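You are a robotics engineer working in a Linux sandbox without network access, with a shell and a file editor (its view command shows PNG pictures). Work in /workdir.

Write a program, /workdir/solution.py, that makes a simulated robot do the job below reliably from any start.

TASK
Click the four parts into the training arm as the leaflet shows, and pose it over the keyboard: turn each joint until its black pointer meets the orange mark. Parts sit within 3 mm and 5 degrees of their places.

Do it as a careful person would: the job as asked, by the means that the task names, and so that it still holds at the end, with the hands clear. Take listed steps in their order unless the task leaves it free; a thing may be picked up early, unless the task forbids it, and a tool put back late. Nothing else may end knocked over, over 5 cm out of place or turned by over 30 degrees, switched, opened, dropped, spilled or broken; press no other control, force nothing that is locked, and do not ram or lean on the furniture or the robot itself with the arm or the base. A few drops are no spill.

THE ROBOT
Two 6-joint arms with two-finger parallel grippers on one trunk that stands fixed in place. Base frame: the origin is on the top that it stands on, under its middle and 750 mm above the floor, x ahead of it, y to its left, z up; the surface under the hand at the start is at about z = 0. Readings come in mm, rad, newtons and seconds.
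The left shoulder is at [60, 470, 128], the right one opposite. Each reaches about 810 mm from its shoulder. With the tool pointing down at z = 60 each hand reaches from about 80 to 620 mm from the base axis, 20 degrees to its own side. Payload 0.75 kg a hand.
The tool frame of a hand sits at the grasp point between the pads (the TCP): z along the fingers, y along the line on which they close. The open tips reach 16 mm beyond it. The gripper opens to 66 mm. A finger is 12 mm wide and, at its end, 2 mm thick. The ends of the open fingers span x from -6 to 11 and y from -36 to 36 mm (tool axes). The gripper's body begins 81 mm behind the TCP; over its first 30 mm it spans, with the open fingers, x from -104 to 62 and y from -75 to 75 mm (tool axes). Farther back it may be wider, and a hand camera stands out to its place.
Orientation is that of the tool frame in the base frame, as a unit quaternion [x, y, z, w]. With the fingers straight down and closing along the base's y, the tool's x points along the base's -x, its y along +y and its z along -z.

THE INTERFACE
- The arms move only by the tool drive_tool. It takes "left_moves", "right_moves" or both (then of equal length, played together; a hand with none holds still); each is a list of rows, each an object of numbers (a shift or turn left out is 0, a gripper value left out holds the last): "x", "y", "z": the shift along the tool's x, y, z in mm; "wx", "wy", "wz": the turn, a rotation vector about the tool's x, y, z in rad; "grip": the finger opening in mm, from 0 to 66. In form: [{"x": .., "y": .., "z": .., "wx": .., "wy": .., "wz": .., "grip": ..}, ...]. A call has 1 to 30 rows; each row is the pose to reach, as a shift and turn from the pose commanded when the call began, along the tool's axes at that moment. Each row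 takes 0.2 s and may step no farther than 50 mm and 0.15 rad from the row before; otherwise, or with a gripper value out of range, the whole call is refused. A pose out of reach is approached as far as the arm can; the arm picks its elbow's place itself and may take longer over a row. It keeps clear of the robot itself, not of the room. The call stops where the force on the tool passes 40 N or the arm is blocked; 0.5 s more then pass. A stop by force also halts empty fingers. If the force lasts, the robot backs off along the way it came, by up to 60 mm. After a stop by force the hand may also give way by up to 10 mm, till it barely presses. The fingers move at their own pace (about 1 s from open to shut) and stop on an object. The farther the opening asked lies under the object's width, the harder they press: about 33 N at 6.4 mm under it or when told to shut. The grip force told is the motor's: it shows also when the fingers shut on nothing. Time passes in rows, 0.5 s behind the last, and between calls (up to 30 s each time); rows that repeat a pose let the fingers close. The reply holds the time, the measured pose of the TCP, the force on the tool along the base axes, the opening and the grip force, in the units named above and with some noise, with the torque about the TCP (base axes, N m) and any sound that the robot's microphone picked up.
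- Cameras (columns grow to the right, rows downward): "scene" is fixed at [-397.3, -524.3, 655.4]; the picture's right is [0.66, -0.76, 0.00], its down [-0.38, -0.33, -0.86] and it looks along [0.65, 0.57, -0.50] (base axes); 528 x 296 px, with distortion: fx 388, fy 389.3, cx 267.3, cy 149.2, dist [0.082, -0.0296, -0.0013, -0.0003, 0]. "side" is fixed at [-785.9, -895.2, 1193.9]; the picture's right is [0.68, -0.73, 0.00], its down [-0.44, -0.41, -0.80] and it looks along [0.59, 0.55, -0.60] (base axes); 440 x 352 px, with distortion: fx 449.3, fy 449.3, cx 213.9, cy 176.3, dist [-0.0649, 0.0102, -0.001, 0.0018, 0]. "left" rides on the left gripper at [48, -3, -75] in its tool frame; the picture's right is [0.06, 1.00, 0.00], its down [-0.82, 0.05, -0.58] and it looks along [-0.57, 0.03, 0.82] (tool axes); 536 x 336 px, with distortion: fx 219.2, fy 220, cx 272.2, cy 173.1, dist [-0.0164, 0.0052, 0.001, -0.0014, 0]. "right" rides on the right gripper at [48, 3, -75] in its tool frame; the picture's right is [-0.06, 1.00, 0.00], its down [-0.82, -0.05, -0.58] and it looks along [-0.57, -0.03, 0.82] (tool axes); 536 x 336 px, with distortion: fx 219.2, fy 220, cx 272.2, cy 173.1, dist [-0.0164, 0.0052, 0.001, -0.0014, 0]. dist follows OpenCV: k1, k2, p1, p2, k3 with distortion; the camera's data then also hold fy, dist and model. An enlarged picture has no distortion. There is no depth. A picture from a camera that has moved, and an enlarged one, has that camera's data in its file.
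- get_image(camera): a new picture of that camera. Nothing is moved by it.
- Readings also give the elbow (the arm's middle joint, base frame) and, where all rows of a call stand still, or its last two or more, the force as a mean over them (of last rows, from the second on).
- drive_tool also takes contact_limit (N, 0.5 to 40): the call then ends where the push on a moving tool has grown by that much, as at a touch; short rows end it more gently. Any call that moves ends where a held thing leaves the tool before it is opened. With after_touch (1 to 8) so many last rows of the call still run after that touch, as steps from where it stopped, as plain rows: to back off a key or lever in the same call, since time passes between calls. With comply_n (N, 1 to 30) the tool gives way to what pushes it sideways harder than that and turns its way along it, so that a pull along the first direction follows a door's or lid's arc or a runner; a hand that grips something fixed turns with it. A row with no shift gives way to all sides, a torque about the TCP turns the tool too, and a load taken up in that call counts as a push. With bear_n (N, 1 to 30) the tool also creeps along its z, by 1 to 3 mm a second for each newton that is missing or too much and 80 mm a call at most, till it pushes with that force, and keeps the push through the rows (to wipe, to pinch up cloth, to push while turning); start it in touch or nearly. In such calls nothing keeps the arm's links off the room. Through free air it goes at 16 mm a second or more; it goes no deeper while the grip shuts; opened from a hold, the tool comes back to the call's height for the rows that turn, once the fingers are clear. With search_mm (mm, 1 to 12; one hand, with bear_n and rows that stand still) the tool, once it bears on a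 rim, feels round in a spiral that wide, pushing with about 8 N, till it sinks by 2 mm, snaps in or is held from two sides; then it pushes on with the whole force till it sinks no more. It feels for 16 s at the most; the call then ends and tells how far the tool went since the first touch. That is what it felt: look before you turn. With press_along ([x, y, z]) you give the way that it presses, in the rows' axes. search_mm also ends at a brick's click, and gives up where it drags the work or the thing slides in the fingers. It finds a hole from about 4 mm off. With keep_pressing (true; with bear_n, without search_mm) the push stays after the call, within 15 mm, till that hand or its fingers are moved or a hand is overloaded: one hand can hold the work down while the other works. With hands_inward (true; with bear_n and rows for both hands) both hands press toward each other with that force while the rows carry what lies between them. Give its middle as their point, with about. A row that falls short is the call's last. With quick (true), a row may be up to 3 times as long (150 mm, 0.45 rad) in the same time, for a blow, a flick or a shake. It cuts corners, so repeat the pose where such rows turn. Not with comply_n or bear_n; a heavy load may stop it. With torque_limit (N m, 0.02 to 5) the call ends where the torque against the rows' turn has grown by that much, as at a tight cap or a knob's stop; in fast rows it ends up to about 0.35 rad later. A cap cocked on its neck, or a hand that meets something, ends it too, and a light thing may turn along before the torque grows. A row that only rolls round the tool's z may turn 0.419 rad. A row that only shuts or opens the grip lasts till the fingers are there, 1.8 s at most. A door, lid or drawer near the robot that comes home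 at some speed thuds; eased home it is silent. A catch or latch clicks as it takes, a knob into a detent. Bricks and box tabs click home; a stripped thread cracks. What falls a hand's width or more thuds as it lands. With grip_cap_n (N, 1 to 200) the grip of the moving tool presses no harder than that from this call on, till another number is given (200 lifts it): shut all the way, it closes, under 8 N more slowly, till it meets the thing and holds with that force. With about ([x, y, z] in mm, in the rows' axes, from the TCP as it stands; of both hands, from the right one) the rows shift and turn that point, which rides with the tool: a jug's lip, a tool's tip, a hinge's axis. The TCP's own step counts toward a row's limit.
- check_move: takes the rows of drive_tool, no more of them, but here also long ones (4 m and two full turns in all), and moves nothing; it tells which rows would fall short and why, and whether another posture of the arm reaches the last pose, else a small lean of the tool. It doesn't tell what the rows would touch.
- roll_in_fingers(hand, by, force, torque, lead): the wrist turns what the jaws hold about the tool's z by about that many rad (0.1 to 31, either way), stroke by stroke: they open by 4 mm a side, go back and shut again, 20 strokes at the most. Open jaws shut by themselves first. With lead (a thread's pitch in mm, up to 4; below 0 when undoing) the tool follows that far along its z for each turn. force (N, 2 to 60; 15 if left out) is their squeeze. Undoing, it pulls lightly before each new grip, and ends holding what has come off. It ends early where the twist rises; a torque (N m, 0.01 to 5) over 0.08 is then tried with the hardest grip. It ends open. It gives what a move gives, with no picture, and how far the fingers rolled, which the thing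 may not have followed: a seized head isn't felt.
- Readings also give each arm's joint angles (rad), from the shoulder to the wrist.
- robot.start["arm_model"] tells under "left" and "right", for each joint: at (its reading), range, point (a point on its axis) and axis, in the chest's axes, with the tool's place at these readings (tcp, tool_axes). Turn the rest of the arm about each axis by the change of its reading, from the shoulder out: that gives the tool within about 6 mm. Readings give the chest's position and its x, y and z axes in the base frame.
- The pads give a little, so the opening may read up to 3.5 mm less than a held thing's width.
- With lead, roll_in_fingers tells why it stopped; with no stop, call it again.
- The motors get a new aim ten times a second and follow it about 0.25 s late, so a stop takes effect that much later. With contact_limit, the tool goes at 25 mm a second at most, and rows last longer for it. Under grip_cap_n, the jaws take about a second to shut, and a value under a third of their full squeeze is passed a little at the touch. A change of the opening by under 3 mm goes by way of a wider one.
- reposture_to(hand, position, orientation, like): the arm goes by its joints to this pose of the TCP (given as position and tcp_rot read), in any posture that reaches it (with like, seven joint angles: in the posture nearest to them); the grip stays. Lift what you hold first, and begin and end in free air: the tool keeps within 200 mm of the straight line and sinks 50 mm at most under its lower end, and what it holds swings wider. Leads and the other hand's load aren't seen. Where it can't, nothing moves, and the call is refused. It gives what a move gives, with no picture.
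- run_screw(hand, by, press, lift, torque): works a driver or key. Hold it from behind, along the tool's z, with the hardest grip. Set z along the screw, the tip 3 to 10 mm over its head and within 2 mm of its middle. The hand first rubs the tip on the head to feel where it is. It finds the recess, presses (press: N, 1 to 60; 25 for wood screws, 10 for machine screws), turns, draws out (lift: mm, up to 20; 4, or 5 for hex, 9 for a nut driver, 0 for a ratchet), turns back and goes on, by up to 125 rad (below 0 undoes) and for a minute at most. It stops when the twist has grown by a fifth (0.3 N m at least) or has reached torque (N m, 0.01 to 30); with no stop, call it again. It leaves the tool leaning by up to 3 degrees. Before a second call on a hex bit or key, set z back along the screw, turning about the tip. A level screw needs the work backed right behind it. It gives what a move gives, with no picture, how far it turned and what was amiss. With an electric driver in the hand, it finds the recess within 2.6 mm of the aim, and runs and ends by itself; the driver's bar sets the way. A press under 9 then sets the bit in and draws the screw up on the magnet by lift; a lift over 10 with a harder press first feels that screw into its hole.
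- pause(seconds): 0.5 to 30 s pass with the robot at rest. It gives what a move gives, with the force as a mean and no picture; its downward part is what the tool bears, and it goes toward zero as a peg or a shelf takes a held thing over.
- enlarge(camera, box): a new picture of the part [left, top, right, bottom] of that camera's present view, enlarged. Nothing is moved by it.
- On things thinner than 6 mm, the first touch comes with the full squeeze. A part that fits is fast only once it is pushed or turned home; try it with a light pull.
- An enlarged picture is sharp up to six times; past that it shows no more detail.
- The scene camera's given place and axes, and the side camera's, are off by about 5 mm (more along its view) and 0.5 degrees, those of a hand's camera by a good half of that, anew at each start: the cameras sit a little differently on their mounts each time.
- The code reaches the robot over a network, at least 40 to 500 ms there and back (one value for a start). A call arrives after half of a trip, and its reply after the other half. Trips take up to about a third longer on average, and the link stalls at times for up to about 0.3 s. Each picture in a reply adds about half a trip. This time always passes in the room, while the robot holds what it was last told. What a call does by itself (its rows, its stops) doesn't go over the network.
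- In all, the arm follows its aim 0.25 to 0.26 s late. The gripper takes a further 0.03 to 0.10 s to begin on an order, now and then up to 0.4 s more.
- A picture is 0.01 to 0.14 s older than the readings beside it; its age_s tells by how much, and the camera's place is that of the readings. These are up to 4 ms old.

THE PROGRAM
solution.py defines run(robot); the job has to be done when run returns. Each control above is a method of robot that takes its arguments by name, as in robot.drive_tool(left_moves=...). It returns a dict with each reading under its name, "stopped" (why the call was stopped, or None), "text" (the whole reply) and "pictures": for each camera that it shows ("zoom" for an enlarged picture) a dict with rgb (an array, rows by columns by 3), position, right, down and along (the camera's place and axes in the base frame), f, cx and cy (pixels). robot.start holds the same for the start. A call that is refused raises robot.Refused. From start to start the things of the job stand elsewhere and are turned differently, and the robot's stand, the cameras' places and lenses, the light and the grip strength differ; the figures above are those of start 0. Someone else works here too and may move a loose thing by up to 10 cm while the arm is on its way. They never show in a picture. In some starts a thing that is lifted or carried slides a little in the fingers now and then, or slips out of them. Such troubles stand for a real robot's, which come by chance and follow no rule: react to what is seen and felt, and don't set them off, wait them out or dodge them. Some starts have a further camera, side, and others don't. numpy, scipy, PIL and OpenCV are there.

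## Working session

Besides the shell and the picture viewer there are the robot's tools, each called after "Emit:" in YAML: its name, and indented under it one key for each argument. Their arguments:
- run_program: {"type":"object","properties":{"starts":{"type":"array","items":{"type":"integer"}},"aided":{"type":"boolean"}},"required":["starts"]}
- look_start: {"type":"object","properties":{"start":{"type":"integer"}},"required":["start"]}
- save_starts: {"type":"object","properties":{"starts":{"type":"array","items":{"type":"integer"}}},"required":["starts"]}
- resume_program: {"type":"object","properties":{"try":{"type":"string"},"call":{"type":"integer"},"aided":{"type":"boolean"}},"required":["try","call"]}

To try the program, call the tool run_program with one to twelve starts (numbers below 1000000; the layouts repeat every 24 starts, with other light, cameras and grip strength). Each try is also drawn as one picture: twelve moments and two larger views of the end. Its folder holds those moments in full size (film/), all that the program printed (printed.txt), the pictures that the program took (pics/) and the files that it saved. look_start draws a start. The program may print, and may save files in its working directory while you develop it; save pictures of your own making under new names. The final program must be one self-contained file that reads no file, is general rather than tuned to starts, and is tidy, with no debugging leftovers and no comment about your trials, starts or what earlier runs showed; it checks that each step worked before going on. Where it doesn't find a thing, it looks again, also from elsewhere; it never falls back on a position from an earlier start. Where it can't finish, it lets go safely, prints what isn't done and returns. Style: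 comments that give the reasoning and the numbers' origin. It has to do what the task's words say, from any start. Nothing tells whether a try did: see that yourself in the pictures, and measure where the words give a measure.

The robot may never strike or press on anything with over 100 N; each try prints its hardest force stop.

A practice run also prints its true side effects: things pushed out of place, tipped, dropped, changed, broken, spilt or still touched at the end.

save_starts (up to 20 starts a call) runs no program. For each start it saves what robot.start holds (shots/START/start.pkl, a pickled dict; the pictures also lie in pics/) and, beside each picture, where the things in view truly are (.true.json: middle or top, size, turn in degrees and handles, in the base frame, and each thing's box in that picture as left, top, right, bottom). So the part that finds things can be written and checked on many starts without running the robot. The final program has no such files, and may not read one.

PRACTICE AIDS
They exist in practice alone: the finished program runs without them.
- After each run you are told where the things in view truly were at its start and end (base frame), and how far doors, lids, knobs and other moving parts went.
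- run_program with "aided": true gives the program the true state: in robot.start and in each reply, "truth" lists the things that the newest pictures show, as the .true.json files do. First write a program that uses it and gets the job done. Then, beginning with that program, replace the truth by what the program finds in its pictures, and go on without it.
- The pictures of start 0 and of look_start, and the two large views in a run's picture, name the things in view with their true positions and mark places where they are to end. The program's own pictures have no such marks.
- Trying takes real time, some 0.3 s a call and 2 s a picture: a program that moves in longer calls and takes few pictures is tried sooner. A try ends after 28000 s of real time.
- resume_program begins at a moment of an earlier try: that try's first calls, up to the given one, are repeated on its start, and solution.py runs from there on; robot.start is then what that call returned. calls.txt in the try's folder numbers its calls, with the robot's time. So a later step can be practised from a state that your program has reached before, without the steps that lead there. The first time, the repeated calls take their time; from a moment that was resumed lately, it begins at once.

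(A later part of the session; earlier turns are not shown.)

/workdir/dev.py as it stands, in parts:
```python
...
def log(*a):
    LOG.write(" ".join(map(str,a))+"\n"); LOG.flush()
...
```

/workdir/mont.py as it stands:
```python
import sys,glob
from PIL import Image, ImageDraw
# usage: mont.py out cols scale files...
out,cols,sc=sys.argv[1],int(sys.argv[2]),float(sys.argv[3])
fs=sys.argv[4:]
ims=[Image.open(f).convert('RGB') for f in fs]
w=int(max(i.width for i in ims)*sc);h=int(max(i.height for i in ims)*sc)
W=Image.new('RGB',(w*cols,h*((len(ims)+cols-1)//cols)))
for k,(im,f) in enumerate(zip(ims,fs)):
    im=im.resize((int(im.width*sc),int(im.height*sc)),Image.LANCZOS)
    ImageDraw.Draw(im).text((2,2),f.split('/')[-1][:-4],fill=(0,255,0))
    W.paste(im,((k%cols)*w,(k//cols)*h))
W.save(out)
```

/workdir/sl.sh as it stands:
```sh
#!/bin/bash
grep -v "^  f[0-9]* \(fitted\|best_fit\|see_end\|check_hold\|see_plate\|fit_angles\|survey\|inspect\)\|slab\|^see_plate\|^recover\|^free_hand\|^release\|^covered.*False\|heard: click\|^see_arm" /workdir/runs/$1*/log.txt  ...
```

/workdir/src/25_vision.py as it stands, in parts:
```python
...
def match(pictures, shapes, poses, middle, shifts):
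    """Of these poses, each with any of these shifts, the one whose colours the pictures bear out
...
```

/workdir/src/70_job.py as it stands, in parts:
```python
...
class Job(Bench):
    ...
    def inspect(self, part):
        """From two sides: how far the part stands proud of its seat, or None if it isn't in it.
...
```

```bash
cd /workdir && cat src/50_hand.py dev.py; ls runs | tail -20; ls runs/058*/ | head -50
```

```text
# ---------------------------------------------------------------------------------------------
# Moving a hand. Poses are true ones: the joints' readings, put right by their offsets.
# ---------------------------------------------------------------------------------------------

ROW_KEYS = ("x", "y", "z", "wx", "wy", "wz")


class Hand:
    def __init__(self, robot, name):
        self.robot, self.name, self.rng = robot, name, np.random.default_rng(0)
        start = robot.start
        self.told_shoulder = shift(*np.add(start["arm_model"][name]["point"][1], start["chest position"]))
        self.shoulder, self.offsets = self.told_shoulder, np.zeros(6)
        self.spare = 15.                    # mm more room that it gets as long as it isn't calibrated
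        self.gains = np.ones(3)             # the white balance of its camera
        # The arm's own pedestal and column, with the room that check_move shows the robot to keep round them.
        foot = shift(*self.shoulder[:2, 3]) @ turn("x", 90)
        self.foot = [Solid("foot", foot, (-r, 0, -r), (r, top, r), drum=True) for r, top in ((108, 88), (68, 198))]
        self.part = self.hold = self.width = None       # what it holds, its pose in tool axes and its width
        self.pushed = False                 # whether that has been pushed at a socket since it was taken
        self.snaps = 0                      # how many the microphone has heard
        self.note(start)
        self.lens = robot.get_image(camera=name)["pictures"][name]
        axes = Rotation.from_matrix(np.c_[self.lens["right"], self.lens["down"], self.lens["along"]])
        self.mount = self.told_mount = inv(self.read) @ frame(axes.as_matrix(), self.lens["position"])

    def note(self, reply):
        self.read = frame(Rotation.from_quat(reply[self.name + "_tcp_rot"]).as_matrix(),
                          reply[self.name + "_position"])
        self.opening = reply[self.name + "_grip_width"]
        self.force = np.array(reply[self.name + "_ft_force"])
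        self.snaps += "snap" in reply.get("text", "")
        self.reply = reply
        return reply

    @property
    def joints(self):
        return inverse(self.read, self.told_shoulder)[0] + self.offsets

    @property
    def pose(self):
        return forward(self.joints, self.shoulder)[0][0]

    def gaps(self, joints, solids, opening=None):
        balls = gripper_balls(self.opening if opening is None else opening)
        if self.part:
            balls = np.r_[balls, np.insert(apply(self.hold, self.part.points), 3, 1., axis=1)]
        return clearance(joints, self.shoulder, balls, solids + self.foot) - self.spare

    def room(self, poses, solids, opening=None):
        """The gap at each of these tool poses; far below 0 where the arm can't take it."""
        joints = inverse(poses, self.shoulder)
        room, able = np.full(len(joints), -100.), in_range(joints)
        if able.any():
            room[able] = self.gaps(joints[able], solids, opening)
        return room

    def bare(self):
        """The same hand without its load, to ask for its own room."""
        hand = copy(self)
        hand.part = None
        return hand

    def bulk(self):
        """This arm as the other one has to keep clear of it."""
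        _, elbow, wrist = forward(self.joints, self.shoulder)
        ends = np.r_[elbow, wrist, self.shoulder[None, :3, 3]]
        return [Solid("arm", self.pose, (-130, -100, -240), (90, 100, 30)),
                Solid("arm", np.eye(4), ends.min(axis=0) - 45, ends.max(axis=0) + 45)]

    def drive(self, joints, grip=None, **options):
        """One call through rows of true joint angles. The rows count from the present reading, so
        what the command is ahead of the soft arm stays as it is."""
        rows = []
        for T in forward(np.asarray(joints) - self.offsets, self.told_shoulder)[0]:
            rows.append(dict(zip(ROW_KEYS, map(float, unscrew(inv(self.read) @ T)))))
            if grip is not None:
                rows[-1]["grip"] = float(grip)
        try:
            reply = self.note(self.robot.drive_tool(**{self.name + "_moves": rows}, **options))
        except self.robot.Refused as refusal:
            raise Stuck("a move was refused: %s" % refusal)
        if reply["stopped"] and not options:
            raise Stuck("the %s arm was stopped: %s" % (self.name, reply["stopped"]))
        return reply

    def follow(self, corners, grip=None):
        """Along a way in joint space, in calls that turn the tool by less than half a turn. False if
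        the robot holds back on the way, as it does to keep clear of itself."""
        rows = [corners[0]]
        for corner in corners[1:]:
            for q in joint_line(rows[-1], corner, 4):
                mm, degrees = apart(*forward([rows[-1], q], self.shoulder)[0])
                if mm > 30 or degrees > 5.5:
                    rows.append(q)
            rows += [corner] * 2            # the arm follows late and would cut the corner
        for first in range(0, len(rows) - 1, 18):      # each call begins by catching up with the last one
            these = rows[first:first + 19]
            self.drive(these, grip)
            mm, degrees = apart(self.pose, forward(these[-1], self.shoulder)[0][0])
            if mm > 30 or degrees > 6:
                return False
        return True

    def go(self, goal, solids, grip=None):
        """Round the solids to a pose; False if there is no way."""
        joints, opening = inverse(goal, self.shoulder)[0], max(self.opening, grip or 0)
        way = in_range(joints) and find_way(self.joints, joints, lambda q: self.gaps(q, solids, opening), self.rng)
        return bool(way) and self.follow(way, grip)

    def line(self, goal, step=20., grip=None, rest=0, **options):
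        """Straight to a pose, `step` mm a row, then `rest` rows that stand still."""
        start = self.pose
        mm, degrees = apart(start, goal)
        count = min(int(max(mm / step, degrees / 5)) + 1, 30 - rest)
        poses = [between(start, goal, (k + 1) / count) for k in range(count)] + [goal] * rest
        return self.drive(inverse(poses, self.shoulder), grip, **options)

    def settle(self, goal, within=1.5, step=10., tries=4):
        """To a pose by the readings. Friction leaves the arm up to 5 mm short, so each call adds
        what is still missing."""
        for _ in range(tries):
            self.line(goal, step, rest=1)
            if apart(self.pose, goal)[0] < within:
                return

    def lower(self, point, goal, within=1., step=3.):
        """Bring a point of the tool down to a place, or till a part snaps in. The tool isn't turned,
        nor sent back up for less than 2.5 mm: either winds up the command against friction, which
        then lets go with a jump of about that size."""
        snaps = self.snaps
        for _ in range(12):
            miss = goal - apply(self.pose, point)
            if self.snaps > snaps or norm(miss[:2]) < within and miss[2] > -within / 2:
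                return
            self.line(shift(*miss[:2], miss[2] - np.clip(miss[2], 0, 2.5)) @ self.pose, step, rest=1)
        if norm(miss[:2]) > 5 or miss[2] < -7:
            raise Stuck("the hand doesn't get down to its place")

    def fingers(self, opening, **options):
        return self.note(self.robot.drive_tool(**{self.name + "_moves": [{"grip": float(opening)}] * 2}, **options))

    def picture(self, point, zoom):
        """An enlarged picture round a point."""
        seen = apply(inv(self.pose @ self.mount), point)
        size = np.array(self.lens["rgb"].shape[1::-1])
        half = size / zoom / 2
        middle = [self.lens["cx"], self.lens["cy"]] + self.lens["f"] * seen[:2] / max(seen[2], 1)
        middle = np.clip(middle, half, size - half)
        reply = self.robot.enlarge(camera=self.name, box=[float(v) for v in np.r_[middle - half, middle + half]])
        return Picture(reply["pictures"]["zoom"], self)

import pickle,time,os
from PIL import Image
np.set_printoptions(precision=1,suppress=True,linewidth=170)
TRUTH={}
LOG=open('log.txt','w')
def log(*a):
    LOG.write(" ".join(map(str,a))+"\n"); LOG.flush()
def draw(P,things,sc=1):
    im=cv2.resize(np.uint8(P.rgb),None,fx=sc,fy=sc,interpolation=cv2.INTER_CUBIC)
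    for shapes,pose in things:
        for s in shapes:
            if not s.colour: continue
            X,out=P.outline(s,pose)
            if not len(X): continue
            ok=P.visible(apply(pose,X),things,s); px=P.project(apply(pose,X))[ok]
            for u in px: cv2.circle(im,tuple(int(k) for k in np.round(((u+.5)*sc-.5)*16)),11,(0,255,255),-1,cv2.LINE_AA,4)
    return im
NFIT=[0]; NCALL=[0]; NOW=[0]
_fit=fit
def fit(scene,start,spread,reaches=(12,6,3,2),centre=None):
    import sys
    x,sh=_fit(scene,start,spread,reaches,centre); NFIT[0]+=1
    f=sys._getframe(1); who=f.f_code.co_name
    while who in('refine','fit_part','<genexpr>','<listcomp>','<lambda>'): f=f.f_back; who=f.f_code.co_name
    V=scene(x)[-4:]
    Image.fromarray(np.hstack([np.pad(draw(p,t),((0,336-p.rgb.shape[0]),(0,0),(0,0))) for p,t in V])).save('f%03d_%s.jpg'%(NFIT[0],who),quality=88)
    y=np.array(x)
    if len(y)==6: y[3:]=np.degrees(y[3:])
    log('  f%03d %s %.2f'%(NFIT[0],who,sh),np.round(y[14:] if len(y)>14 else y,2).tolist(),[p.number for p,_ in V])
    return x,sh
_pi=Picture.__init__; NPIC=[0]; PICS=[]
def _p(self,shot,hand):
    _pi(self,shot,hand); NPIC[0]+=1; self.number=NPIC[0]
    if KEEP: pickle.dump(dict(shot=shot,read=hand.read,opening=hand.opening,shoulder=hand.shoulder,told=hand.told_shoulder,offsets=hand.offsets,mount=hand.mount,hold=hand.hold,gains=hand.gains,name=hand.name),open('p%03d.pkl'%self.number,'wb'))
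Picture.__init__=_p; KEEP=True
class Spy:
    def __init__(s,robot): s.r=robot; s.start=robot.start; s.Refused=robot.Refused; s.take(robot.start)
    def take(s,r):
        for t in r.get('truth') or []: TRUTH[t['name']]=t
        NOW[0]=r.get('time_s',NOW[0])
        for l in r.get('text','').split('\n'):
            if 'heard' in l: log('   ** t%.1f'%NOW[0],l)
        if r.get('stopped'): log('   ** t%.1f stopped'%NOW[0],r['stopped'])
    def __getattr__(s,k):
        def call(**a):
            NCALL[0]+=1; r=getattr(s.r,k)(**a); s.take(r); return r
        return call
def tr(*names):
    return ' '.join('%s %s%s'%(t['name'].split()[-1],t['centre'] if 'now' not in t else '',[t[k] for k in ('yaw','tilt','now') if k in t]) for t in TRUTH.values() if any(n in t['name'] for n in names))
def show(v):
    if isinstance(v,Part): return v.name.split()[0]
    if isinstance(v,np.ndarray) and v.shape==(4,4): return '%s y%.1f t%.1f'%(v[:3,3],heading(v),np.degrees(np.arccos(np.clip(v[2,2],-1,1))))
    if isinstance(v,(np.ndarray,)): return str(v) if v.size<8 else '..'
    if isinstance(v,(list,tuple)): return '('+', '.join(map(show,v))+')' if len(v)<5 else '..'
    if isinstance(v,(float,np.floating)): return '%.2f'%v
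    return str(v) if isinstance(v,(int,str,bool,np.bool_,np.integer,type(None))) else '.'
def trace(cls,name,after=None):
    f=getattr(cls,name)
    def g(self,*a,**k):
        c0=NCALL[0]
        try: r=f(self,*a,**k)
        except Stuck as e:
            log('%s%s c%d-%d t%.0f STUCK %s'%(name,show(a),c0,NCALL[0],NOW[0],e)); raise
        if name=='change_to' and c0==NCALL[0]: return r
        log('%s%s c%d-%d t%.0f ->'%(name,show(a),c0,NCALL[0],NOW[0]),show(r),after(self,*a) if after else '')
        return r
    setattr(cls,name,g)
trace(Bench,'get_bearings',lambda b:'%s %s marks %s | %s'%(show(b.plate),b.angles,b.marks,tr('training')))
trace(Bench,'rough_angles'); trace(Bench,'read_mark'); trace(Bench,'likely_places')
trace(Bench,'see_arm',lambda b:'%s | %s'%(b.angles,tr('training')))
trace(Bench,'survey',lambda b:show(b.rack))
trace(Bench,'identify',lambda b,p,_:'%s | %s'%(show(p.pose),tr(p.name)))
_fs=find_slab
def find_slab(*a):
    r=_fs(*a); log('  slab',show(r)); return r
for n in ('swing','plan','get_at','covered','change_to','calibrate_right','pick','put','press_in','drop_in','inspect','free_hand','press_home','persist','release','set_down','recover'):
    trace(Job,n,lambda b,*a:'hand %s g%.1f'%(show(b.hand.pose),b.hand.opening))
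trace(Job,'check_hold',lambda b:show(b.hand.hold))

def state(b):
    h=b.left
    return dict(cal=(h.shoulder,h.offsets,h.mount),gains=h.gains,b={k:getattr(b,k) for k in ('plate','site','angles','marks','rack','end')},parts=[{k:getattr(p,k) for k in ('pose','lost','seated','clicked')} for p in b.parts])
def checkpoint(cls,name):
    f=getattr(cls,name)
    def g(self,*a,**k):
        if not self.hand.part and self.marks is not None: pickle.dump(state(self),open('state%d.pkl'%NCALL[0],'wb'))
        return f(self,*a,**k)
    setattr(cls,name,g)
for n in ('get_at','bring','turn_to_mark','press_home','inspect','see_arm'): checkpoint(Job,n)
def restore(robot,run,call):
    import glob
    d=pickle.load(open(glob.glob('/workdir/runs/%s/state%d.pkl'%(run,call))[0],'rb')); NCALL[0]=call
    robot=Spy(robot); s0=pickle.load(open('/workdir/shots/%d/start.pkl'%int(run.split('start')[1]),'rb')) if 'arm_model' not in robot.start else None
    if s0: robot.start=dict(robot.start,arm_model=s0['arm_model'])
    if 'left_position' not in robot.start: robot.start=dict(robot.start,**{k:v for k,v in robot.pause(seconds=.5).items() if k.startswith(('left','right','chest'))})
    b=Job(robot); b.hand.shoulder,b.hand.offsets,b.hand.mount=d['cal']; b.site=d['b']['plate']; b.__dict__.update(d['b']); b.hand.spare=0.; b.hand.gains=d.get('gains',np.ones(3))
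    for p,v in zip(b.parts,d['parts']): p.__dict__.update(v)
    return b
_run=run
def run(robot):
    t0=time.time(); global print
    _print=print; print=log
    try: _run(Spy(robot))
    finally: print=_print; log('real %.0f s'%(time.time()-t0),tr('training','radio','battery','lamp','stylus'))
_drive=Hand.drive
def _d(self,joints,grip=None,**o):
    q0=self.joints; r=_drive(self,joints,grip,**o); goal=forward(np.array(joints)[-1],self.shoulder)[0][0]; mm,deg=apart(self.pose,goal)
    if not o and (mm>20 or deg>4): log('   !! c%d short %.0f mm %.1f deg; q0'%(NCALL[0],mm,deg),np.round(q0,2).tolist(),'goal',np.round(np.array(joints)[-1],2).tolist(),'now',np.round(self.joints,2).tolist(),r['text'].split('time_s')[0][:300].replace('\n',' '))
    return r
Hand.drive=_d
trace(Bench,'see_plate',lambda b:show(b.plate))
_lower=Hand.lower
def _l(self,point,goal,within=1.,step=3.):
    rows=[]; line=self.line
    def spy(*a,**k):
        r=line(*a,**k); rows.append('%s F%s'%(np.round(goal-apply(self.pose,point),1).tolist(),np.round(self.force).astype(int).tolist())); return r
    self.line=spy; m0=goal-apply(self.pose,point)
    try: _lower(self,point,goal,within,step)
    finally:
        del self.line
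        if len(rows)>8: log('   ~~ c%d lower'%NCALL[0],np.round(m0,1).tolist(),' '.join(rows),'q',np.round(self.joints,2).tolist())
Hand.lower=_l
_rel=Job.release
def _r(self):
    h=self.hand; p=h.part
    log('   foot',p.name,np.round(apply(inv(self.seat(p)),apply(h.pose,h.hold[:3,3])),2).tolist()); return _rel(self)
Job.release=_r
052_start2002
053_start2004
054_start2004
055_start2007
055_start2009
055_start2010
055_start2013
055_start2014
056_start2016
056_start2017
056_start2018
056_start2019
056_start2020
056_start2021
056_start2022
056_start2023
056_start2024
056_start2025
057_start2016
058_start2018
calls.txt
f001_pick.jpg
f002_check_hold.jpg
f003_best_fit.jpg
f004_best_fit.jpg
f005_best_fit.jpg
f006_best_fit.jpg
f007_fitted.jpg
f008_fitted.jpg
f009_fitted.jpg
f010_fitted.jpg
f011_fitted.jpg
f012_fitted.jpg
f013_survey.jpg
f014_fitted.jpg
f015_fitted.jpg
f016_fitted.jpg
f017_fitted.jpg
f018_fitted.jpg
f019_fitted.jpg
f020_best_fit.jpg
f021_best_fit.jpg
f022_best_fit.jpg
f023_best_fit.jpg
f024_best_fit.jpg
f025_best_fit.jpg
f026_best_fit.jpg
f027_best_fit.jpg
f028_best_fit.jpg
f029_best_fit.jpg
f030_best_fit.jpg
f031_best_fit.jpg
f032_fit_angles.jpg
f033_pick.jpg
f034_check_hold.jpg
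f035_best_fit.jpg
f036_best_fit.jpg
f037_best_fit.jpg
f038_best_fit.jpg
f039_check_hold.jpg
f040_best_fit.jpg
f041_best_fit.jpg
f042_best_fit.jpg
f043_best_fit.jpg
f044_fitted.jpg
f045_fitted.jpg
f046_fitted.jpg
f047_fitted.jpg
f048_fitted.jpg
f049_fitted.jpg
```

```bash
cd /workdir && ls runs/058*/film runs/058*/ | tail -60; cat runs/058*/printed.txt | tail -20; ./sl.sh 058 200 60; head -5 runs/058*/calls.txt; grep -n -i "snap\|thud" runs/058*/calls.txt | head
```

```text
p025.pkl
p026.pkl
p027.pkl
p028.pkl
p029.pkl
p030.pkl
p031.pkl
p032.pkl
p033.pkl
p034.pkl
p035.pkl
p036.pkl
p037.pkl
p038.pkl
p039.pkl
p040.pkl
p041.pkl
p042.pkl
p043.pkl
p044.pkl
p045.pkl
p046.pkl
p047.pkl
p048.pkl
p049.pkl
p050.pkl
p051.pkl
p052.pkl
p053.pkl
p054.pkl
pics
printed.txt
solution.py
state400.pkl
state419.pkl
state424.pkl
state463.pkl
state482.pkl
state487.pkl
state527.pkl
state552.pkl
state624.pkl
state630.pkl
state637.pkl
state643.pkl
state648.pkl

runs/058_start2018/film:
00_0s.png
01_51s.png
02_103s.png
03_163s.png
04_252s.png
05_345s.png
06_428s.png
07_592s.png
08_811s.png
09_1004s.png
10_1212s.png
11_1383s.png
plan(stylus, False) c356-356 t711 -> (505, None)
  f001 pick 1.00 [0.07, -0.44, -0.1, -0.03, 0.02, -0.08] [1]
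check_hold() c368-369 t738 -> None [ 3.3 -0.2 81. ] y45.2 t179.3
pick(stylus, 505) c356-369 t738 -> True
identify(stylus, [367.4 139.9 119. ]) c371-376 t753 -> False [367.9 138.9  67.2] y59.8 t0.9 | stylus [361.0, 169.0, 6.0][129.0, 86]
survey() c376-391 t792 -> None [236.1  59.   -0. ] y-177.6 t0.1
likely_places(stylus) c391-391 t792 -> ([390. 189.  20.], [339. 261.  95.], [342. 198.  95.], [333. 129.  95.]) 
identify(stylus, [390. 189.  20.]) c391-400 t830 -> True [332.  151.5   3.8] y30.1 t86.2 | stylus [361.0, 169.0, 6.0][129.0, 86]
swing(.., [ 45.   61.4 -44.9 -14.3]) c400-424 t873 -> None
get_at(stylus) c400-424 t873 -> None
covered(stylus) c424-424 t873 -> True
plan(stylus, True) c424-424 t873 -> (38, [342.7  61.1   3.3] y60.0 t86.0)
  f033 pick 0.93 [0.93, 0.55, -0.14, -0.0, -0.0, 0.22] [16]
check_hold() c436-437 t914 -> None [72.2 -0.4 17.6] y-178.2 t95.2
pick(stylus, 38) c424-437 t914 -> True
check_hold() c438-439 t917 -> None [72.1 -0.2 17.6] y-179.1 t95.1
   ~~ c453 lower [-1.2, 0.8, -14.3] [-1.7, 1.1, -4.1] F[0, 0, 4] [-1.8, 1.1, -2.0] F[2, -1, 8] [-1.9, 1.1, -1.9] F[3, -1, 13] [-1.9, 1.2, -2.1] F[4, -2, 14] [-1.8, 1.0, -2.3] F[4, -3, 14] [-1.1, 1.0, 
   foot stylus [-313.82, -208.42, -81.46]
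   !! c455 short 42 mm 6.4 deg; q0 [-0.82, 0.48, 1.6, -0.01, 0.98, -1.86] goal [-0.82, 0.39, 1.51, -0.01, 1.15, -1.87] now [-0.83, 0.45, 1.55, -0.02, 1.17, -1.87] 
put([342.7  61.1   3.3] y60.0 t86.0) c437-455 t942 -> None
identify(stylus, [379.2 124.2   7.8]) c455-463 t963 -> True [360.9  59.9   3. ] y90.8 t85.7 | stylus [351.0, 99.0, 6.0][-6.0, 86]
swing(.., [ 15.   60.  -45.  -14.8]) c463-487 t1011 -> None
plan(stylus, False) c487-487 t1011 -> (39, [448.6 395.2   3.2] y-179.2 t85.7)
  f063 pick 0.95 [-0.01, -0.94, -0.01, 0.03, 0.0, -0.09] [24]
check_hold() c497-498 t1045 -> None [-65.6   1.1  19. ] y-0.2 t95.3
pick(stylus, 39) c487-498 t1045 -> True
check_hold() c500-501 t1053 -> None [-65.7   1.   19.1] y2.3 t95.3
   ~~ c517 lower [3.2, -0.8, -12.2] [-0.4, 0.0, -4.1] F[-4, 2, 2] [-1.9, 0.3, -0.1] F[-4, 2, 3] [-2.1, 0.3, 0.0] F[-2, 0, 6] [-2.3, 0.4, -0.6] F[2, -1, 8] [-2.2, 0.4, -0.7] F[4, 0, 6] [-1.7, 0.4, -1.6
   foot stylus [-19.99, 110.33, -75.05]
put([448.6 395.2   3.2] y-179.2 t85.7) c498-519 t1079 -> None
identify(stylus, [375.9 393.7   9. ]) c519-527 t1111 -> True [447.6 387.    8.2] y175.3 t90.0 | stylus [398.0, 389.0, 12.0][102.0, 96]
plan(stylus, False) c527-527 t1111 -> (37, [189.8 299.3   3.3] y60.0 t86.0)
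  f122 pick 0.73 [1.07, 0.49, -0.06, -0.0, -0.02, 3.12] [30]
check_hold() c536-537 t1148 -> None [-67.7   1.1   8.9] y-179.0 t89.7
pick(stylus, 37) c527-537 t1148 -> True
check_hold() c539-540 t1157 -> None [-67.6   1.2   8.6] y158.0 t89.7
   foot stylus [-295.25, 86.68, -81.82]
put([189.8 299.3   3.3] y60.0 t86.0) c537-545 t1168 -> None
identify(stylus, [226.4 362.    8.4]) c545-552 t1189 -> True [188.  300.4   4.8] y59.5 t86.4 | stylus [204.0, 335.0, 6.0][-40.0, 86]
plan(stylus, False) c552-552 t1189 -> (1787, None)
  f151 pick 0.98 [1.01, 1.03, -0.22, 0.02, -0.03, 0.05] [36]
check_hold() c562-563 t1232 -> None [-40.9   1.1  75.9] y0.2 t145.4
pick(stylus, 1787) c552-563 t1232 -> True
check_hold() c568-569 t1242 -> None [-41.    0.9  75.9] y0.2 t145.4
   ~~ c591 lower [-0.5, -0.7, 0.3] [0.1, -1.0, 0.3] F[2, 0, 1] [0.2, -1.1, 0.3] F[2, -2, 1] [1.0, -1.7, 0.5] F[2, 0, 0] [2.2, -0.6, 0.2] F[0, 1, 0] [-0.0, 0.9, -3.1] F[-3, 2, -1] [-2.0, 2.5, -3.6] F[2
   ~~ c604 lower [-0.0, -1.1, -0.8] [-0.3, -0.9, -1.3] F[-1, 1, -1] [-0.4, -0.8, -1.5] F[-2, 1, -1] [-1.0, -0.0, -1.8] F[0, 1, 0] [-2.0, 0.9, -1.4] F[1, 0, 1] [0.2, 0.5, 2.6] F[3, -1, 2] [0.4, 0.4, 3.
   foot stylus [-0.06, -0.74, 7.72]
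drop_in(stylus, [0. 0. 0.] y0.0 t0.0) c563-624 t1322 -> None
inspect(stylus) c624-630 t1338 -> 0.53
   ** t1352.8 heard: snap
press_home(stylus, 0.53) c630-637 t1355 -> None
inspect(stylus) c637-643 t1370 -> -0.87
persist(., stylus) c371-643 t1370 -> None
Done.
real 543 s pack [120.0, 246.0, 33.0][-90.0, 1] receiver [120.0, 168.0, 39.0][-89.0, 0] lamp [280.0, 445.0, 10.0][-85.0, 91] stylus [492.0, 290.0, 123.0][-138.0, 1]  shoulder [60.4] elbow [-44.6] wrist
1 0.1 s get_image
2 0.3 s get_image
3 1.6 s drive_tool
4 6.5 s drive_tool
5 8.1 s drive_tool
```

```bash
cd /workdir && python3 mont.py v/a.png 2 1.4 runs/058_start2018/film/06_428s.png runs/058_start2018/film/07_592s.png runs/058_start2018/film/08_811s.png runs/058_start2018/film/11_1383s.png; sed -n 280,356p runs/058*/calls.txt | tr '\n' ';' | cut -c1-2500; grep -n "heard\|press_home\|drop_in\|inspect" runs/056_start2018/log.txt
```

```text
280 594.0 s drive_tool;281 595.2 s drive_tool;282 596.5 s drive_tool;283 597.5 s drive_tool;284 598.7 s drive_tool;285 600.0 s drive_tool;286 600.1 s enlarge;287 602.7 s drive_tool;288 604.1 s drive_tool;289 604.2 s enlarge;290 606.5 s drive_tool;291 606.6 s enlarge;292 608.3 s drive_tool;293 609.3 s drive_tool;294 611.8 s drive_tool;295 613.4 s drive_tool;296 614.5 s drive_tool;297 614.6 s enlarge;298 616.5 s drive_tool;299 617.8 s drive_tool;300 618.8 s drive_tool;301 619.8 s drive_tool;302 620.9 s drive_tool;303 622.1 s drive_tool;304 623.3 s drive_tool;305 624.3 s drive_tool;306 624.4 s enlarge;307 626.2 s drive_tool;308 627.6 s drive_tool;309 629.1 s drive_tool;310 630.1 s drive_tool;311 631.1 s drive_tool;312 632.2 s drive_tool;313 633.2 s drive_tool;314 633.4 s enlarge;315 633.8 s enlarge;316 635.4 s drive_tool;317 637.3 s drive_tool;318 642.6 s drive_tool;319 643.9 s drive_tool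;320 644.0 s enlarge;321 649.0 s drive_tool;322 650.5 s drive_tool;323 650.6 s enlarge;324 656.9 s drive_tool;325 660.6 s drive_tool;326 660.8 s enlarge;327 662.7 s drive_tool;328 663.7 s drive_tool;329 664.8 s drive_tool;330 665.8 s drive_tool;331 667.9 s drive_tool;332 670.1 s drive_tool;333 671.3 s drive_tool;334 672.5 s drive_tool;335 673.8 s drive_tool;336 675.0 s drive_tool;337 676.3 s drive_tool;338 677.5 s drive_tool;339 678.9 s drive_tool;340 680.1 s drive_tool;341 681.4 s drive_tool;342 682.6 s drive_tool;343 683.9 s drive_tool;344 685.8 s drive_tool;345 691.4 s drive_tool;346 691.5 s enlarge;347 696.5 s drive_tool;348 697.7 s drive_tool;349 697.8 s enlarge;350 703.8 s drive_tool;351 706.6 s drive_tool;352 706.8 s enlarge;353 710.6 s drive_tool;354 710.8 s enlarge;355 711.0 s get_image;356 711.1 s get_image;
122:   ** t297.0 heard: snap
127:  f096 inspect 0.88 [-0.16, 0.42, -0.35, 0.31, -0.21, 0.31] [34, 35]
128:  f097 inspect 0.89 [-0.03, -0.03, -0.05, 0.0, 0.0, 0.0] [34]
129:  f098 inspect 0.89 [0.02, 0.05, 0.08, -0.0, -0.0, 0.0] [35]
130:inspect(radio) c119-124 t312 -> -0.35 hand [114.9 133.6 109.2] y-105.9 t148.5 g65.9
163:   ** t361.1 heard: snap
168:  f126 inspect 0.83 [-0.64, 0.33, 0.43, -0.73, 0.82, -0.74] [39, 40]
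169:  f127 inspect 0.94 [0.02, 0.02, 0.02, 0.0, 0.0, -0.0] [39]
170:  f128 inspect 0.73 [0.01, -0.07, -0.09, -0.0, -0.0, 0.0] [40]
171:inspect(battery) c148-153 t377 -> 0.43 hand [104.8 216.3 109.4] y-120.9 t148.3 g66.1
175:   ** t394.2 heard: click, click, click, click
176:   ** t395.4 heard: click
180:   ** t438.4 heard: click, click, click, click
181:   ** t440.2 heard: click, click
185:   ** t475.4 heard: click
186:   ** t476.6 heard: click
190:   ** t515.5 heard: click
191:   ** t519.6 heard: click
221:drop_in(signal, [0. 0. 0.] y0.0 t0.0) c248-317 t642 -> None hand [466.8 289.4 188.7] y15.8 t175.6 g28.1
223:  f150 inspect 0.83 [-0.13, 0.02, -0.09, 0.71, -1.5, 0.05] [63, 64]
224:  f151 inspect 0.83 [0.1, -0.03, 0.13, 0.0, 0.0, 0.0] [63]
225:  f152 inspect 0.88 [-0.06, 0.02, -0.06, -0.0, -0.0, 0.0] [64]
226:inspect(signal) c317-323 t656 -> -0.09 hand [432.4 279.4 223.1] y-165.3 t148.7 g65.9
229:   ** t689.1 heard: snap
230:press_home(signal, -0.09) c323-344 t691 -> None hand [467.4 289.3 201.4] y15.7 t178.8 g0.0
232:  f155 inspect 0.80 [-0.36, -0.1, -1.09, 0.63, -1.15, 0.06] [66, 67]
233:  f156 inspect 0.77 [0.05, -0.01, 0.08, -0.0, -0.0, 0.0] [66]
234:  f157 inspect 0.84 [-0.07, 0.02, -0.07, -0.0, -0.0, 0.0] [67]
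235:inspect(signal) c344-349 t703 -> -1.11 hand [432.8 278.7 225. ] y-165.0 t148.6 g65.8
259:drop_in(stylus, [0. 0. 0.] y-30.0 t0.0) c369-401 t789 -> None hand [496.6 296.6 199.5] y31.3 t176.7 g23.6
261:  f173 inspect 0.72 [-0.03, 1.03, 0.62, -0.21, 0.76, -0.04] [82, 83]
262:  f174 inspect 0.90 [-0.02, -0.01, -0.0, -0.0, -0.0, 0.0] [82]
263:  f175 inspect 0.52 [0.04, -0.02, 0.03, 0.0, 0.0, -0.0] [83]
264:inspect(stylus) c401-406 t802 -> 0.63 hand [478.7 331.5 221.9] y120.2 t148.7 g65.8
266:   ** t822.0 heard: snap
267:press_home(stylus, 0.63) c406-418 t824 -> None hand [494.9 296.9 212.5] y15.8 t179.7 g0.0
269:  f178 inspect 0.77 [-0.45, 1.03, -0.73, -0.13, 0.47, -0.04] [85, 86]
270:  f179 inspect 0.91 [-0.02, -0.02, -0.0, -0.0, 0.0, 0.0] [85]
271:  f180 inspect 0.66 [0.03, -0.01, 0.02, 0.0, -0.0, -0.0] [86]
272:inspect(stylus) c418-423 t837 -> -0.72 hand [478.  332.1 221. ] y120.2 t148.6 g65.6
```

View /workdir/v/a.png

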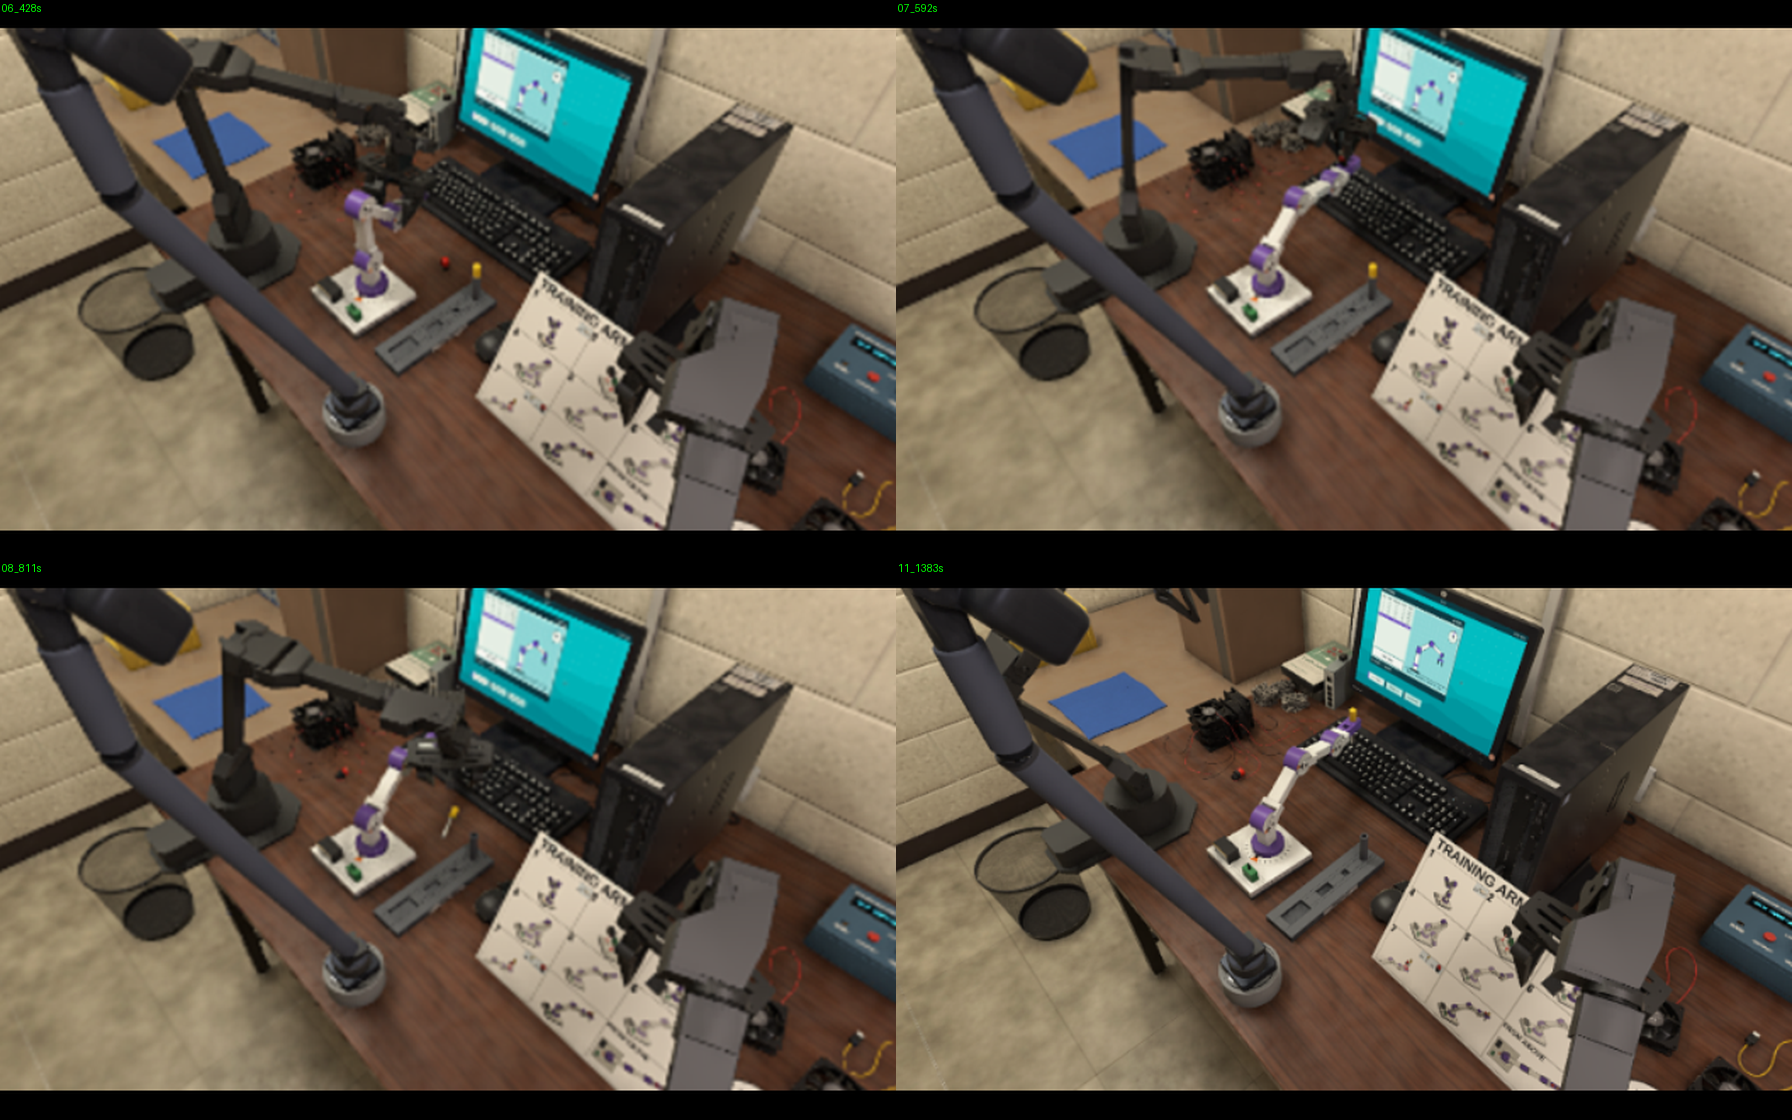

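```bash
cd /workdir && ls runs/058*/pics | head -100 | tr '\n' ' '; ls runs/058*/pics | wc -l
```

```text
398_zoom.json 398_zoom.png 399_left.json 399_left.png 400_right.json 400_right.png 404_zoom.json 404_zoom.png 414_zoom.json 414_zoom.png 418_zoom.json 418_zoom.png 421_zoom.json 421_zoom.png 423_zoom.json 423_zoom.png 427_zoom.json 427_zoom.png 429_zoom.json 429_zoom.png 432_zoom.json 432_zoom.png 434_zoom.json 434_zoom.png 437_zoom.json 437_zoom.png 441_zoom.json 441_zoom.png 444_zoom.json 444_zoom.png 447_zoom.json 447_zoom.png 469_zoom.json 469_zoom.png 472_zoom.json 472_zoom.png 475_zoom.json 475_zoom.png 486_zoom.json 486_zoom.png 488_zoom.json 488_zoom.png 506_zoom.json 506_zoom.png 510_zoom.json 510_zoom.png 513_zoom.json 513_zoom.png 535_zoom.json 535_zoom.png 538_zoom.json 538_zoom.png 542_zoom.json 542_zoom.png 549_zoom.json 549_zoom.png 552_zoom.json 552_zoom.png 573_zoom.json 573_zoom.png 575_zoom.json 575_zoom.png 579_zoom.json 579_zoom.png 584_zoom.json 584_zoom.png 590_zoom.json 590_zoom.png 593_zoom.json 593_zoom.png 600_zoom.json 600_zoom.png 603_zoom.json 603_zoom.png 605_zoom.json 605_zoom.png 611_zoom.json 611_zoom.png 617_zoom.json 617_zoom.png 620_zoom.json 620_zoom.png 622_zoom.json 622_zoom.png 623_zoom.json 623_zoom.png 633_zoom.json 633_zoom.png 646_zoom.json 646_zoom.png 660_zoom.json 660_zoom.png 663_zoom.json 663_zoom.png 666_zoom.json 666_zoom.png 669_zoom.json 669_zoom.png 677_zoom.json 677_zoom.png 114
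```

```bash
cd /workdir && P=runs/058_start2018/pics; python3 mont.py v/a.png 3 1 $P/398_zoom.png $P/399_left.png $P/404_zoom.png $P/421_zoom.png $P/423_zoom.png $P/427_zoom.png $P/429_zoom.png $P/432_zoom.png $P/434_zoom.png
```

```text
(no output)
```

View /workdir/v/a.png

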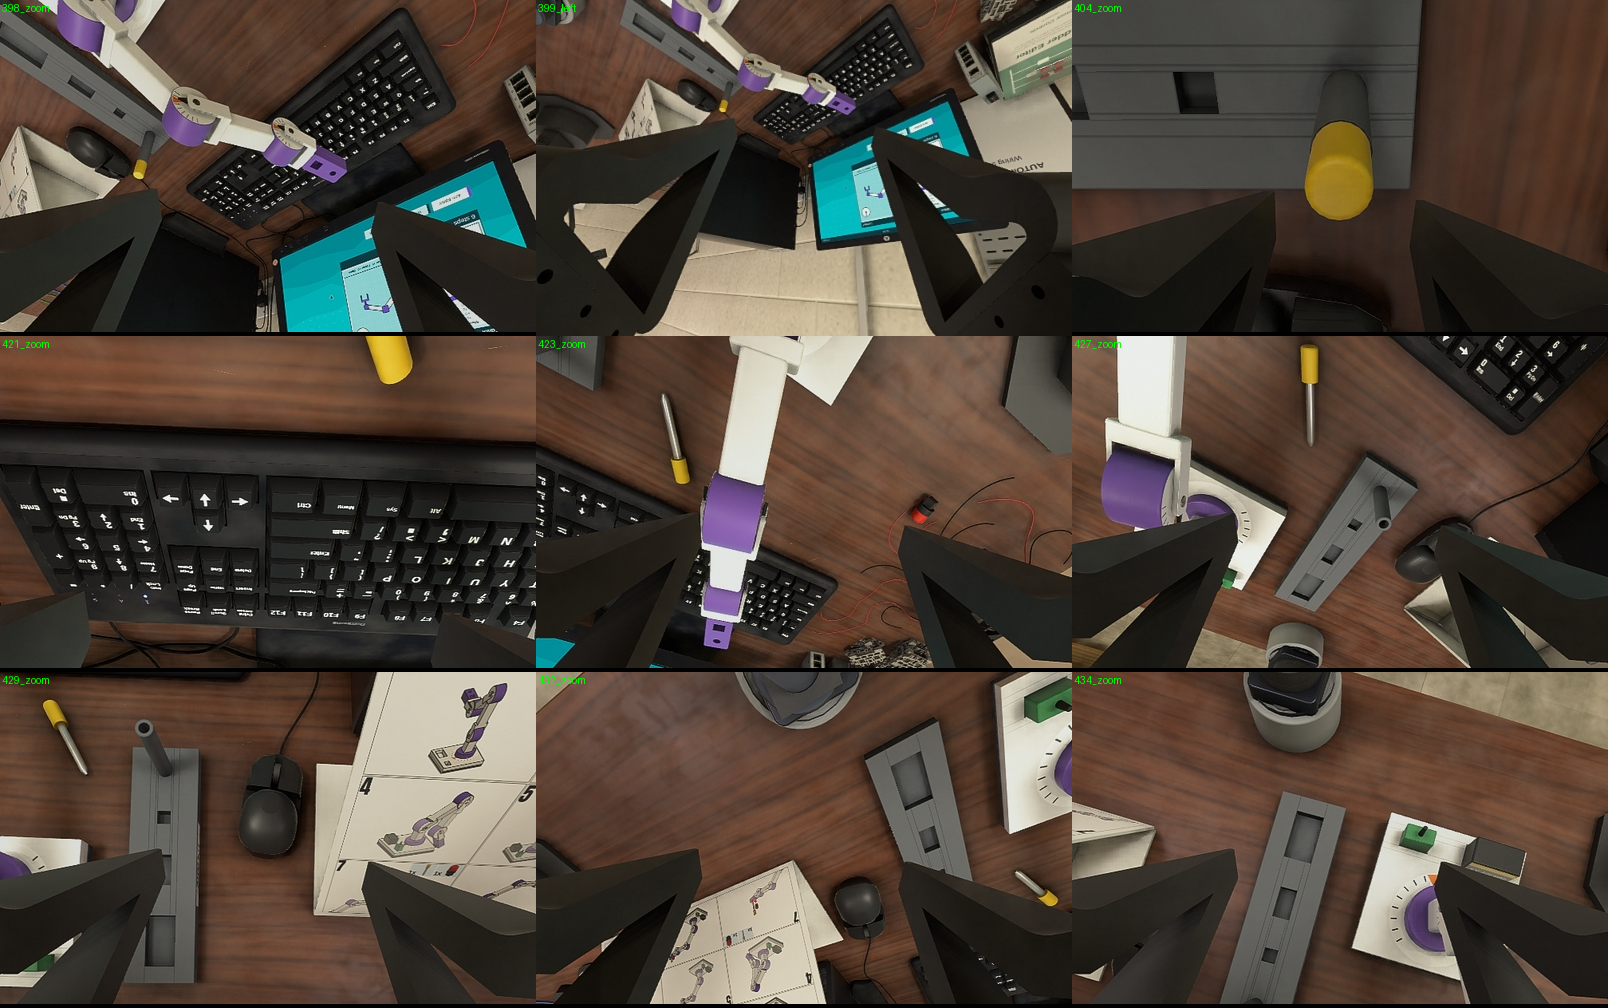

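```bash
cd /workdir && python3 - <<'E'
import glob,re
for f in sorted(glob.glob('runs/05[1-6]*/log.txt'))+sorted(glob.glob('runs/048*/log.txt')):
    L=open(f).read().split('\n'); out=[]; sh=[]
    for l in L:
        m=re.match(r'\s+f\d+ inspect ([\d.]+) \[(.*?)\] \[(.*)\]',l)
        if m: sh.append((float(m[1]),m[2],m[3]))
        elif l.startswith('inspect('):
            if sh:
                first=sh[0]; rest=[s[0] for s in sh[1:3]]
                v=[float(x) for x in first[1].split(',')]
                s=max(first[0],sum(rest)/max(len(rest),1))
                out.append('%s %.2f/%.1f/%.1f%s'%(l[8:11],s,(v[0]**2+v[1]**2)**.5,(v[3]**2+v[4]**2)**.5,'*' if '-> None' in l else ''))
            sh=[]
    print(f.split('/')[1],' | '.join(out))
E
```

```text
051_start12 rad 0.93/0.2/0.1 | bat 0.81/0.7/1.1 | sig 0.82/0.2/0.6 | sig 0.83/0.2/0.4 | sty 0.92/0.2/0.7 | sty 0.92/0.2/0.1
051_start2000 rad 0.95/0.7/0.3 | bat 0.75/1.3/0.8 | sig 0.81/0.2/0.9 | sig 0.68/0.4/1.5 | sty 0.91/0.1/0.6 | sty 0.84/0.3/0.4
051_start2001 rad 0.99/0.3/0.1 | bat 0.89/0.3/1.4 | sig 0.79/0.6/1.7 | sig 0.76/0.4/1.5 | sty 0.91/0.5/0.1 | sty 0.87/0.2/0.2
051_start2002 rad 0.92/0.6/0.5 | bat 0.77/0.6/0.2 | sig 0.80/0.1/0.6 | sig 0.75/0.5/1.3 | sty 0.88/0.4/0.4 | sty 0.90/0.2/0.4
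051_start2004 rad 0.90/0.3/0.1 | bat 0.83/0.5/1.3 | sig 0.78/0.6/1.7 | sig 0.79/0.3/0.8 | sty 0.91/0.0/0.3 | sty 0.82/0.9/0.2
051_start23 rad 0.95/0.1/0.3 | bat 0.85/0.2/0.3 | sig 0.82/0.3/1.1 | sig 0.80/0.3/1.0 | sty 0.91/0.3/0.3 | sty 0.78/0.5/0.5
051_start61 rad 0.93/0.6/0.2 | bat 0.87/1.0/1.3 | sig 0.72/0.3/1.9 | sig 0.68/0.5/1.5 | sty 0.86/0.3/0.2 | sty 0.89/0.3/0.1
052_start2002 
053_start2004 
054_start2004 
055_start2007 rad 0.95/0.2/0.1 | bat 0.86/0.3/1.3 | sig 0.82/0.1/0.8 | sig 0.80/0.2/0.9 | sty 0.89/0.2/0.2 | sty 0.90/0.2/0.1
055_start2009 rad 0.93/0.1/0.2 | bat 0.83/0.2/0.8 | sig 0.84/0.3/0.5 | sig 0.83/0.1/1.0 | sty 0.91/0.3/0.3 | sty 0.90/0.2/0.2
055_start2010 rad 0.93/0.8/0.3 | bat 0.85/0.8/1.8 | sig 0.82/0.1/0.5 | sig 0.77/0.4/0.7 | sty 0.84/0.7/0.4 | sty 0.87/0.2/0.2
055_start2013 rad 0.89/0.6/0.5 | bat 0.84/0.2/2.4 | sig 0.73/0.4/1.2 | sig 0.51/0.3/1.1 | sty 0.80/0.6/0.2 | sty 0.86/0.2/0.2
055_start2014 rad 0.98/0.7/0.1 | bat 0.78/0.6/1.2 | sig 0.81/0.3/1.0 | sig 0.77/0.4/1.2 | sty 0.88/0.2/0.5 | sty 0.90/0.3/0.5
056_start2016 rad 0.93/0.2/0.0 | bat 0.81/0.4/1.8 | sig 0.80/0.4/1.4 | sig 0.84/0.1/0.3
056_start2017 rad 0.98/0.3/0.1 | bat 0.92/0.1/1.6 | sig 0.81/0.3/1.5 | sig 0.77/0.4/1.3 | sty 0.88/0.2/0.2 | sty 0.89/0.1/0.2
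056_start2018 rad 0.89/0.4/0.4 | bat 0.83/0.7/1.1 | sig 0.85/0.1/1.7 | sig 0.80/0.4/1.3 | sty 0.72/1.0/0.8 | sty 0.79/1.1/0.5
056_start2019 rad 0.94/0.1/0.2 | bat 0.80/0.7/1.2 | sig 0.80/0.0/1.6 | sig 0.80/0.2/0.9 | sty 0.87/0.3/0.0 | sty 0.91/0.3/0.4
056_start2020 rad 0.93/0.3/0.1 | bat 0.79/0.4/0.1 | sig 0.82/0.7/1.4 | sig 0.79/0.4/1.5 | sty 0.93/0.1/0.1 | sty 0.95/0.2/0.1
056_start2021 rad 0.93/0.3/0.1 | bat 0.84/1.0/0.8 | sig 0.69/0.1/1.2 | sig 0.67/0.2/1.1 | sty 0.83/0.1/0.1 | sty 0.77/0.5/0.4
056_start2022 rad 0.94/0.5/0.2 | bat 0.84/0.2/0.9 | sig 0.84/0.3/1.0 | sig 0.77/0.4/1.8 | sty 0.86/0.3/0.7 | sty 0.89/0.6/0.6
056_start2023 rad 0.99/0.3/0.1 | bat 0.82/0.4/0.7 | sig 0.85/0.1/0.9 | sig 0.77/0.3/0.6 | sty 0.86/0.1/0.1 | sty 0.89/0.1/0.3
056_start2024 rad 0.97/0.3/0.2 | bat 0.78/0.6/0.4 | sig 0.80/0.1/0.8 | sig 0.74/0.2/0.7 | sty 0.94/0.4/0.7 | sty 0.91/0.2/0.3
056_start2025 rad 1.00/0.3/0.4 | bat 0.90/0.5/1.7 | sig 0.84/0.2/0.8 | sig 0.81/0.4/1.4 | sty 0.92/0.5/0.4 | sty 0.92/0.2/0.4
048_start1015 rad 0.99/0.3/0.1 | bat 0.85/0.4/0.7 | sig 0.84/0.4/0.7 | sig 0.77/0.4/1.2 | sty 0.89/0.1/0.5 | sty 0.93/0.2/0.2
048_start12 rad 0.94/0.7/0.3 | bat 0.83/0.7/0.3 | sig 0.81/0.3/0.8 | sig 0.75/0.5/1.3 | sty 0.90/0.4/0.5 | sty 0.95/0.1/0.2
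048_start15 rad 0.93/0.2/0.1 | bat 0.83/0.2/1.1 | sig 0.76/0.1/0.7 | sig 0.69/0.3/1.2 | sty 0.87/0.2/0.2 | sty 0.86/0.2/0.3
048_start18 rad 0.94/0.2/0.2 | bat 0.77/0.1/1.0 | sig 0.73/0.1/0.7 | sig 0.63/0.3/1.2 | sty 0.82/0.5/0.5 | sty 0.84/0.2/0.4
048_start19 rad 0.89/0.6/0.1 | bat 0.79/0.8/0.9 | sig 0.79/0.4/1.1 | sig 0.69/0.5/1.2 | sty 0.88/0.3/0.1 | sty 0.92/0.3/0.2
048_start22 rad 0.98/0.5/0.3 | bat 0.83/0.5/0.9 | sig 0.81/0.4/1.0 | sig 0.75/0.4/1.6 | sty 0.89/0.3/0.7 | sty 0.84/0.4/0.2
048_start23 rad 0.75/0.5/0.2 | bat 0.61/4.8/2.6* | bat 0.64/4.6/1.0* | bat 0.61/2.8/1.5* | bat 0.75/4.1/3.3*
```

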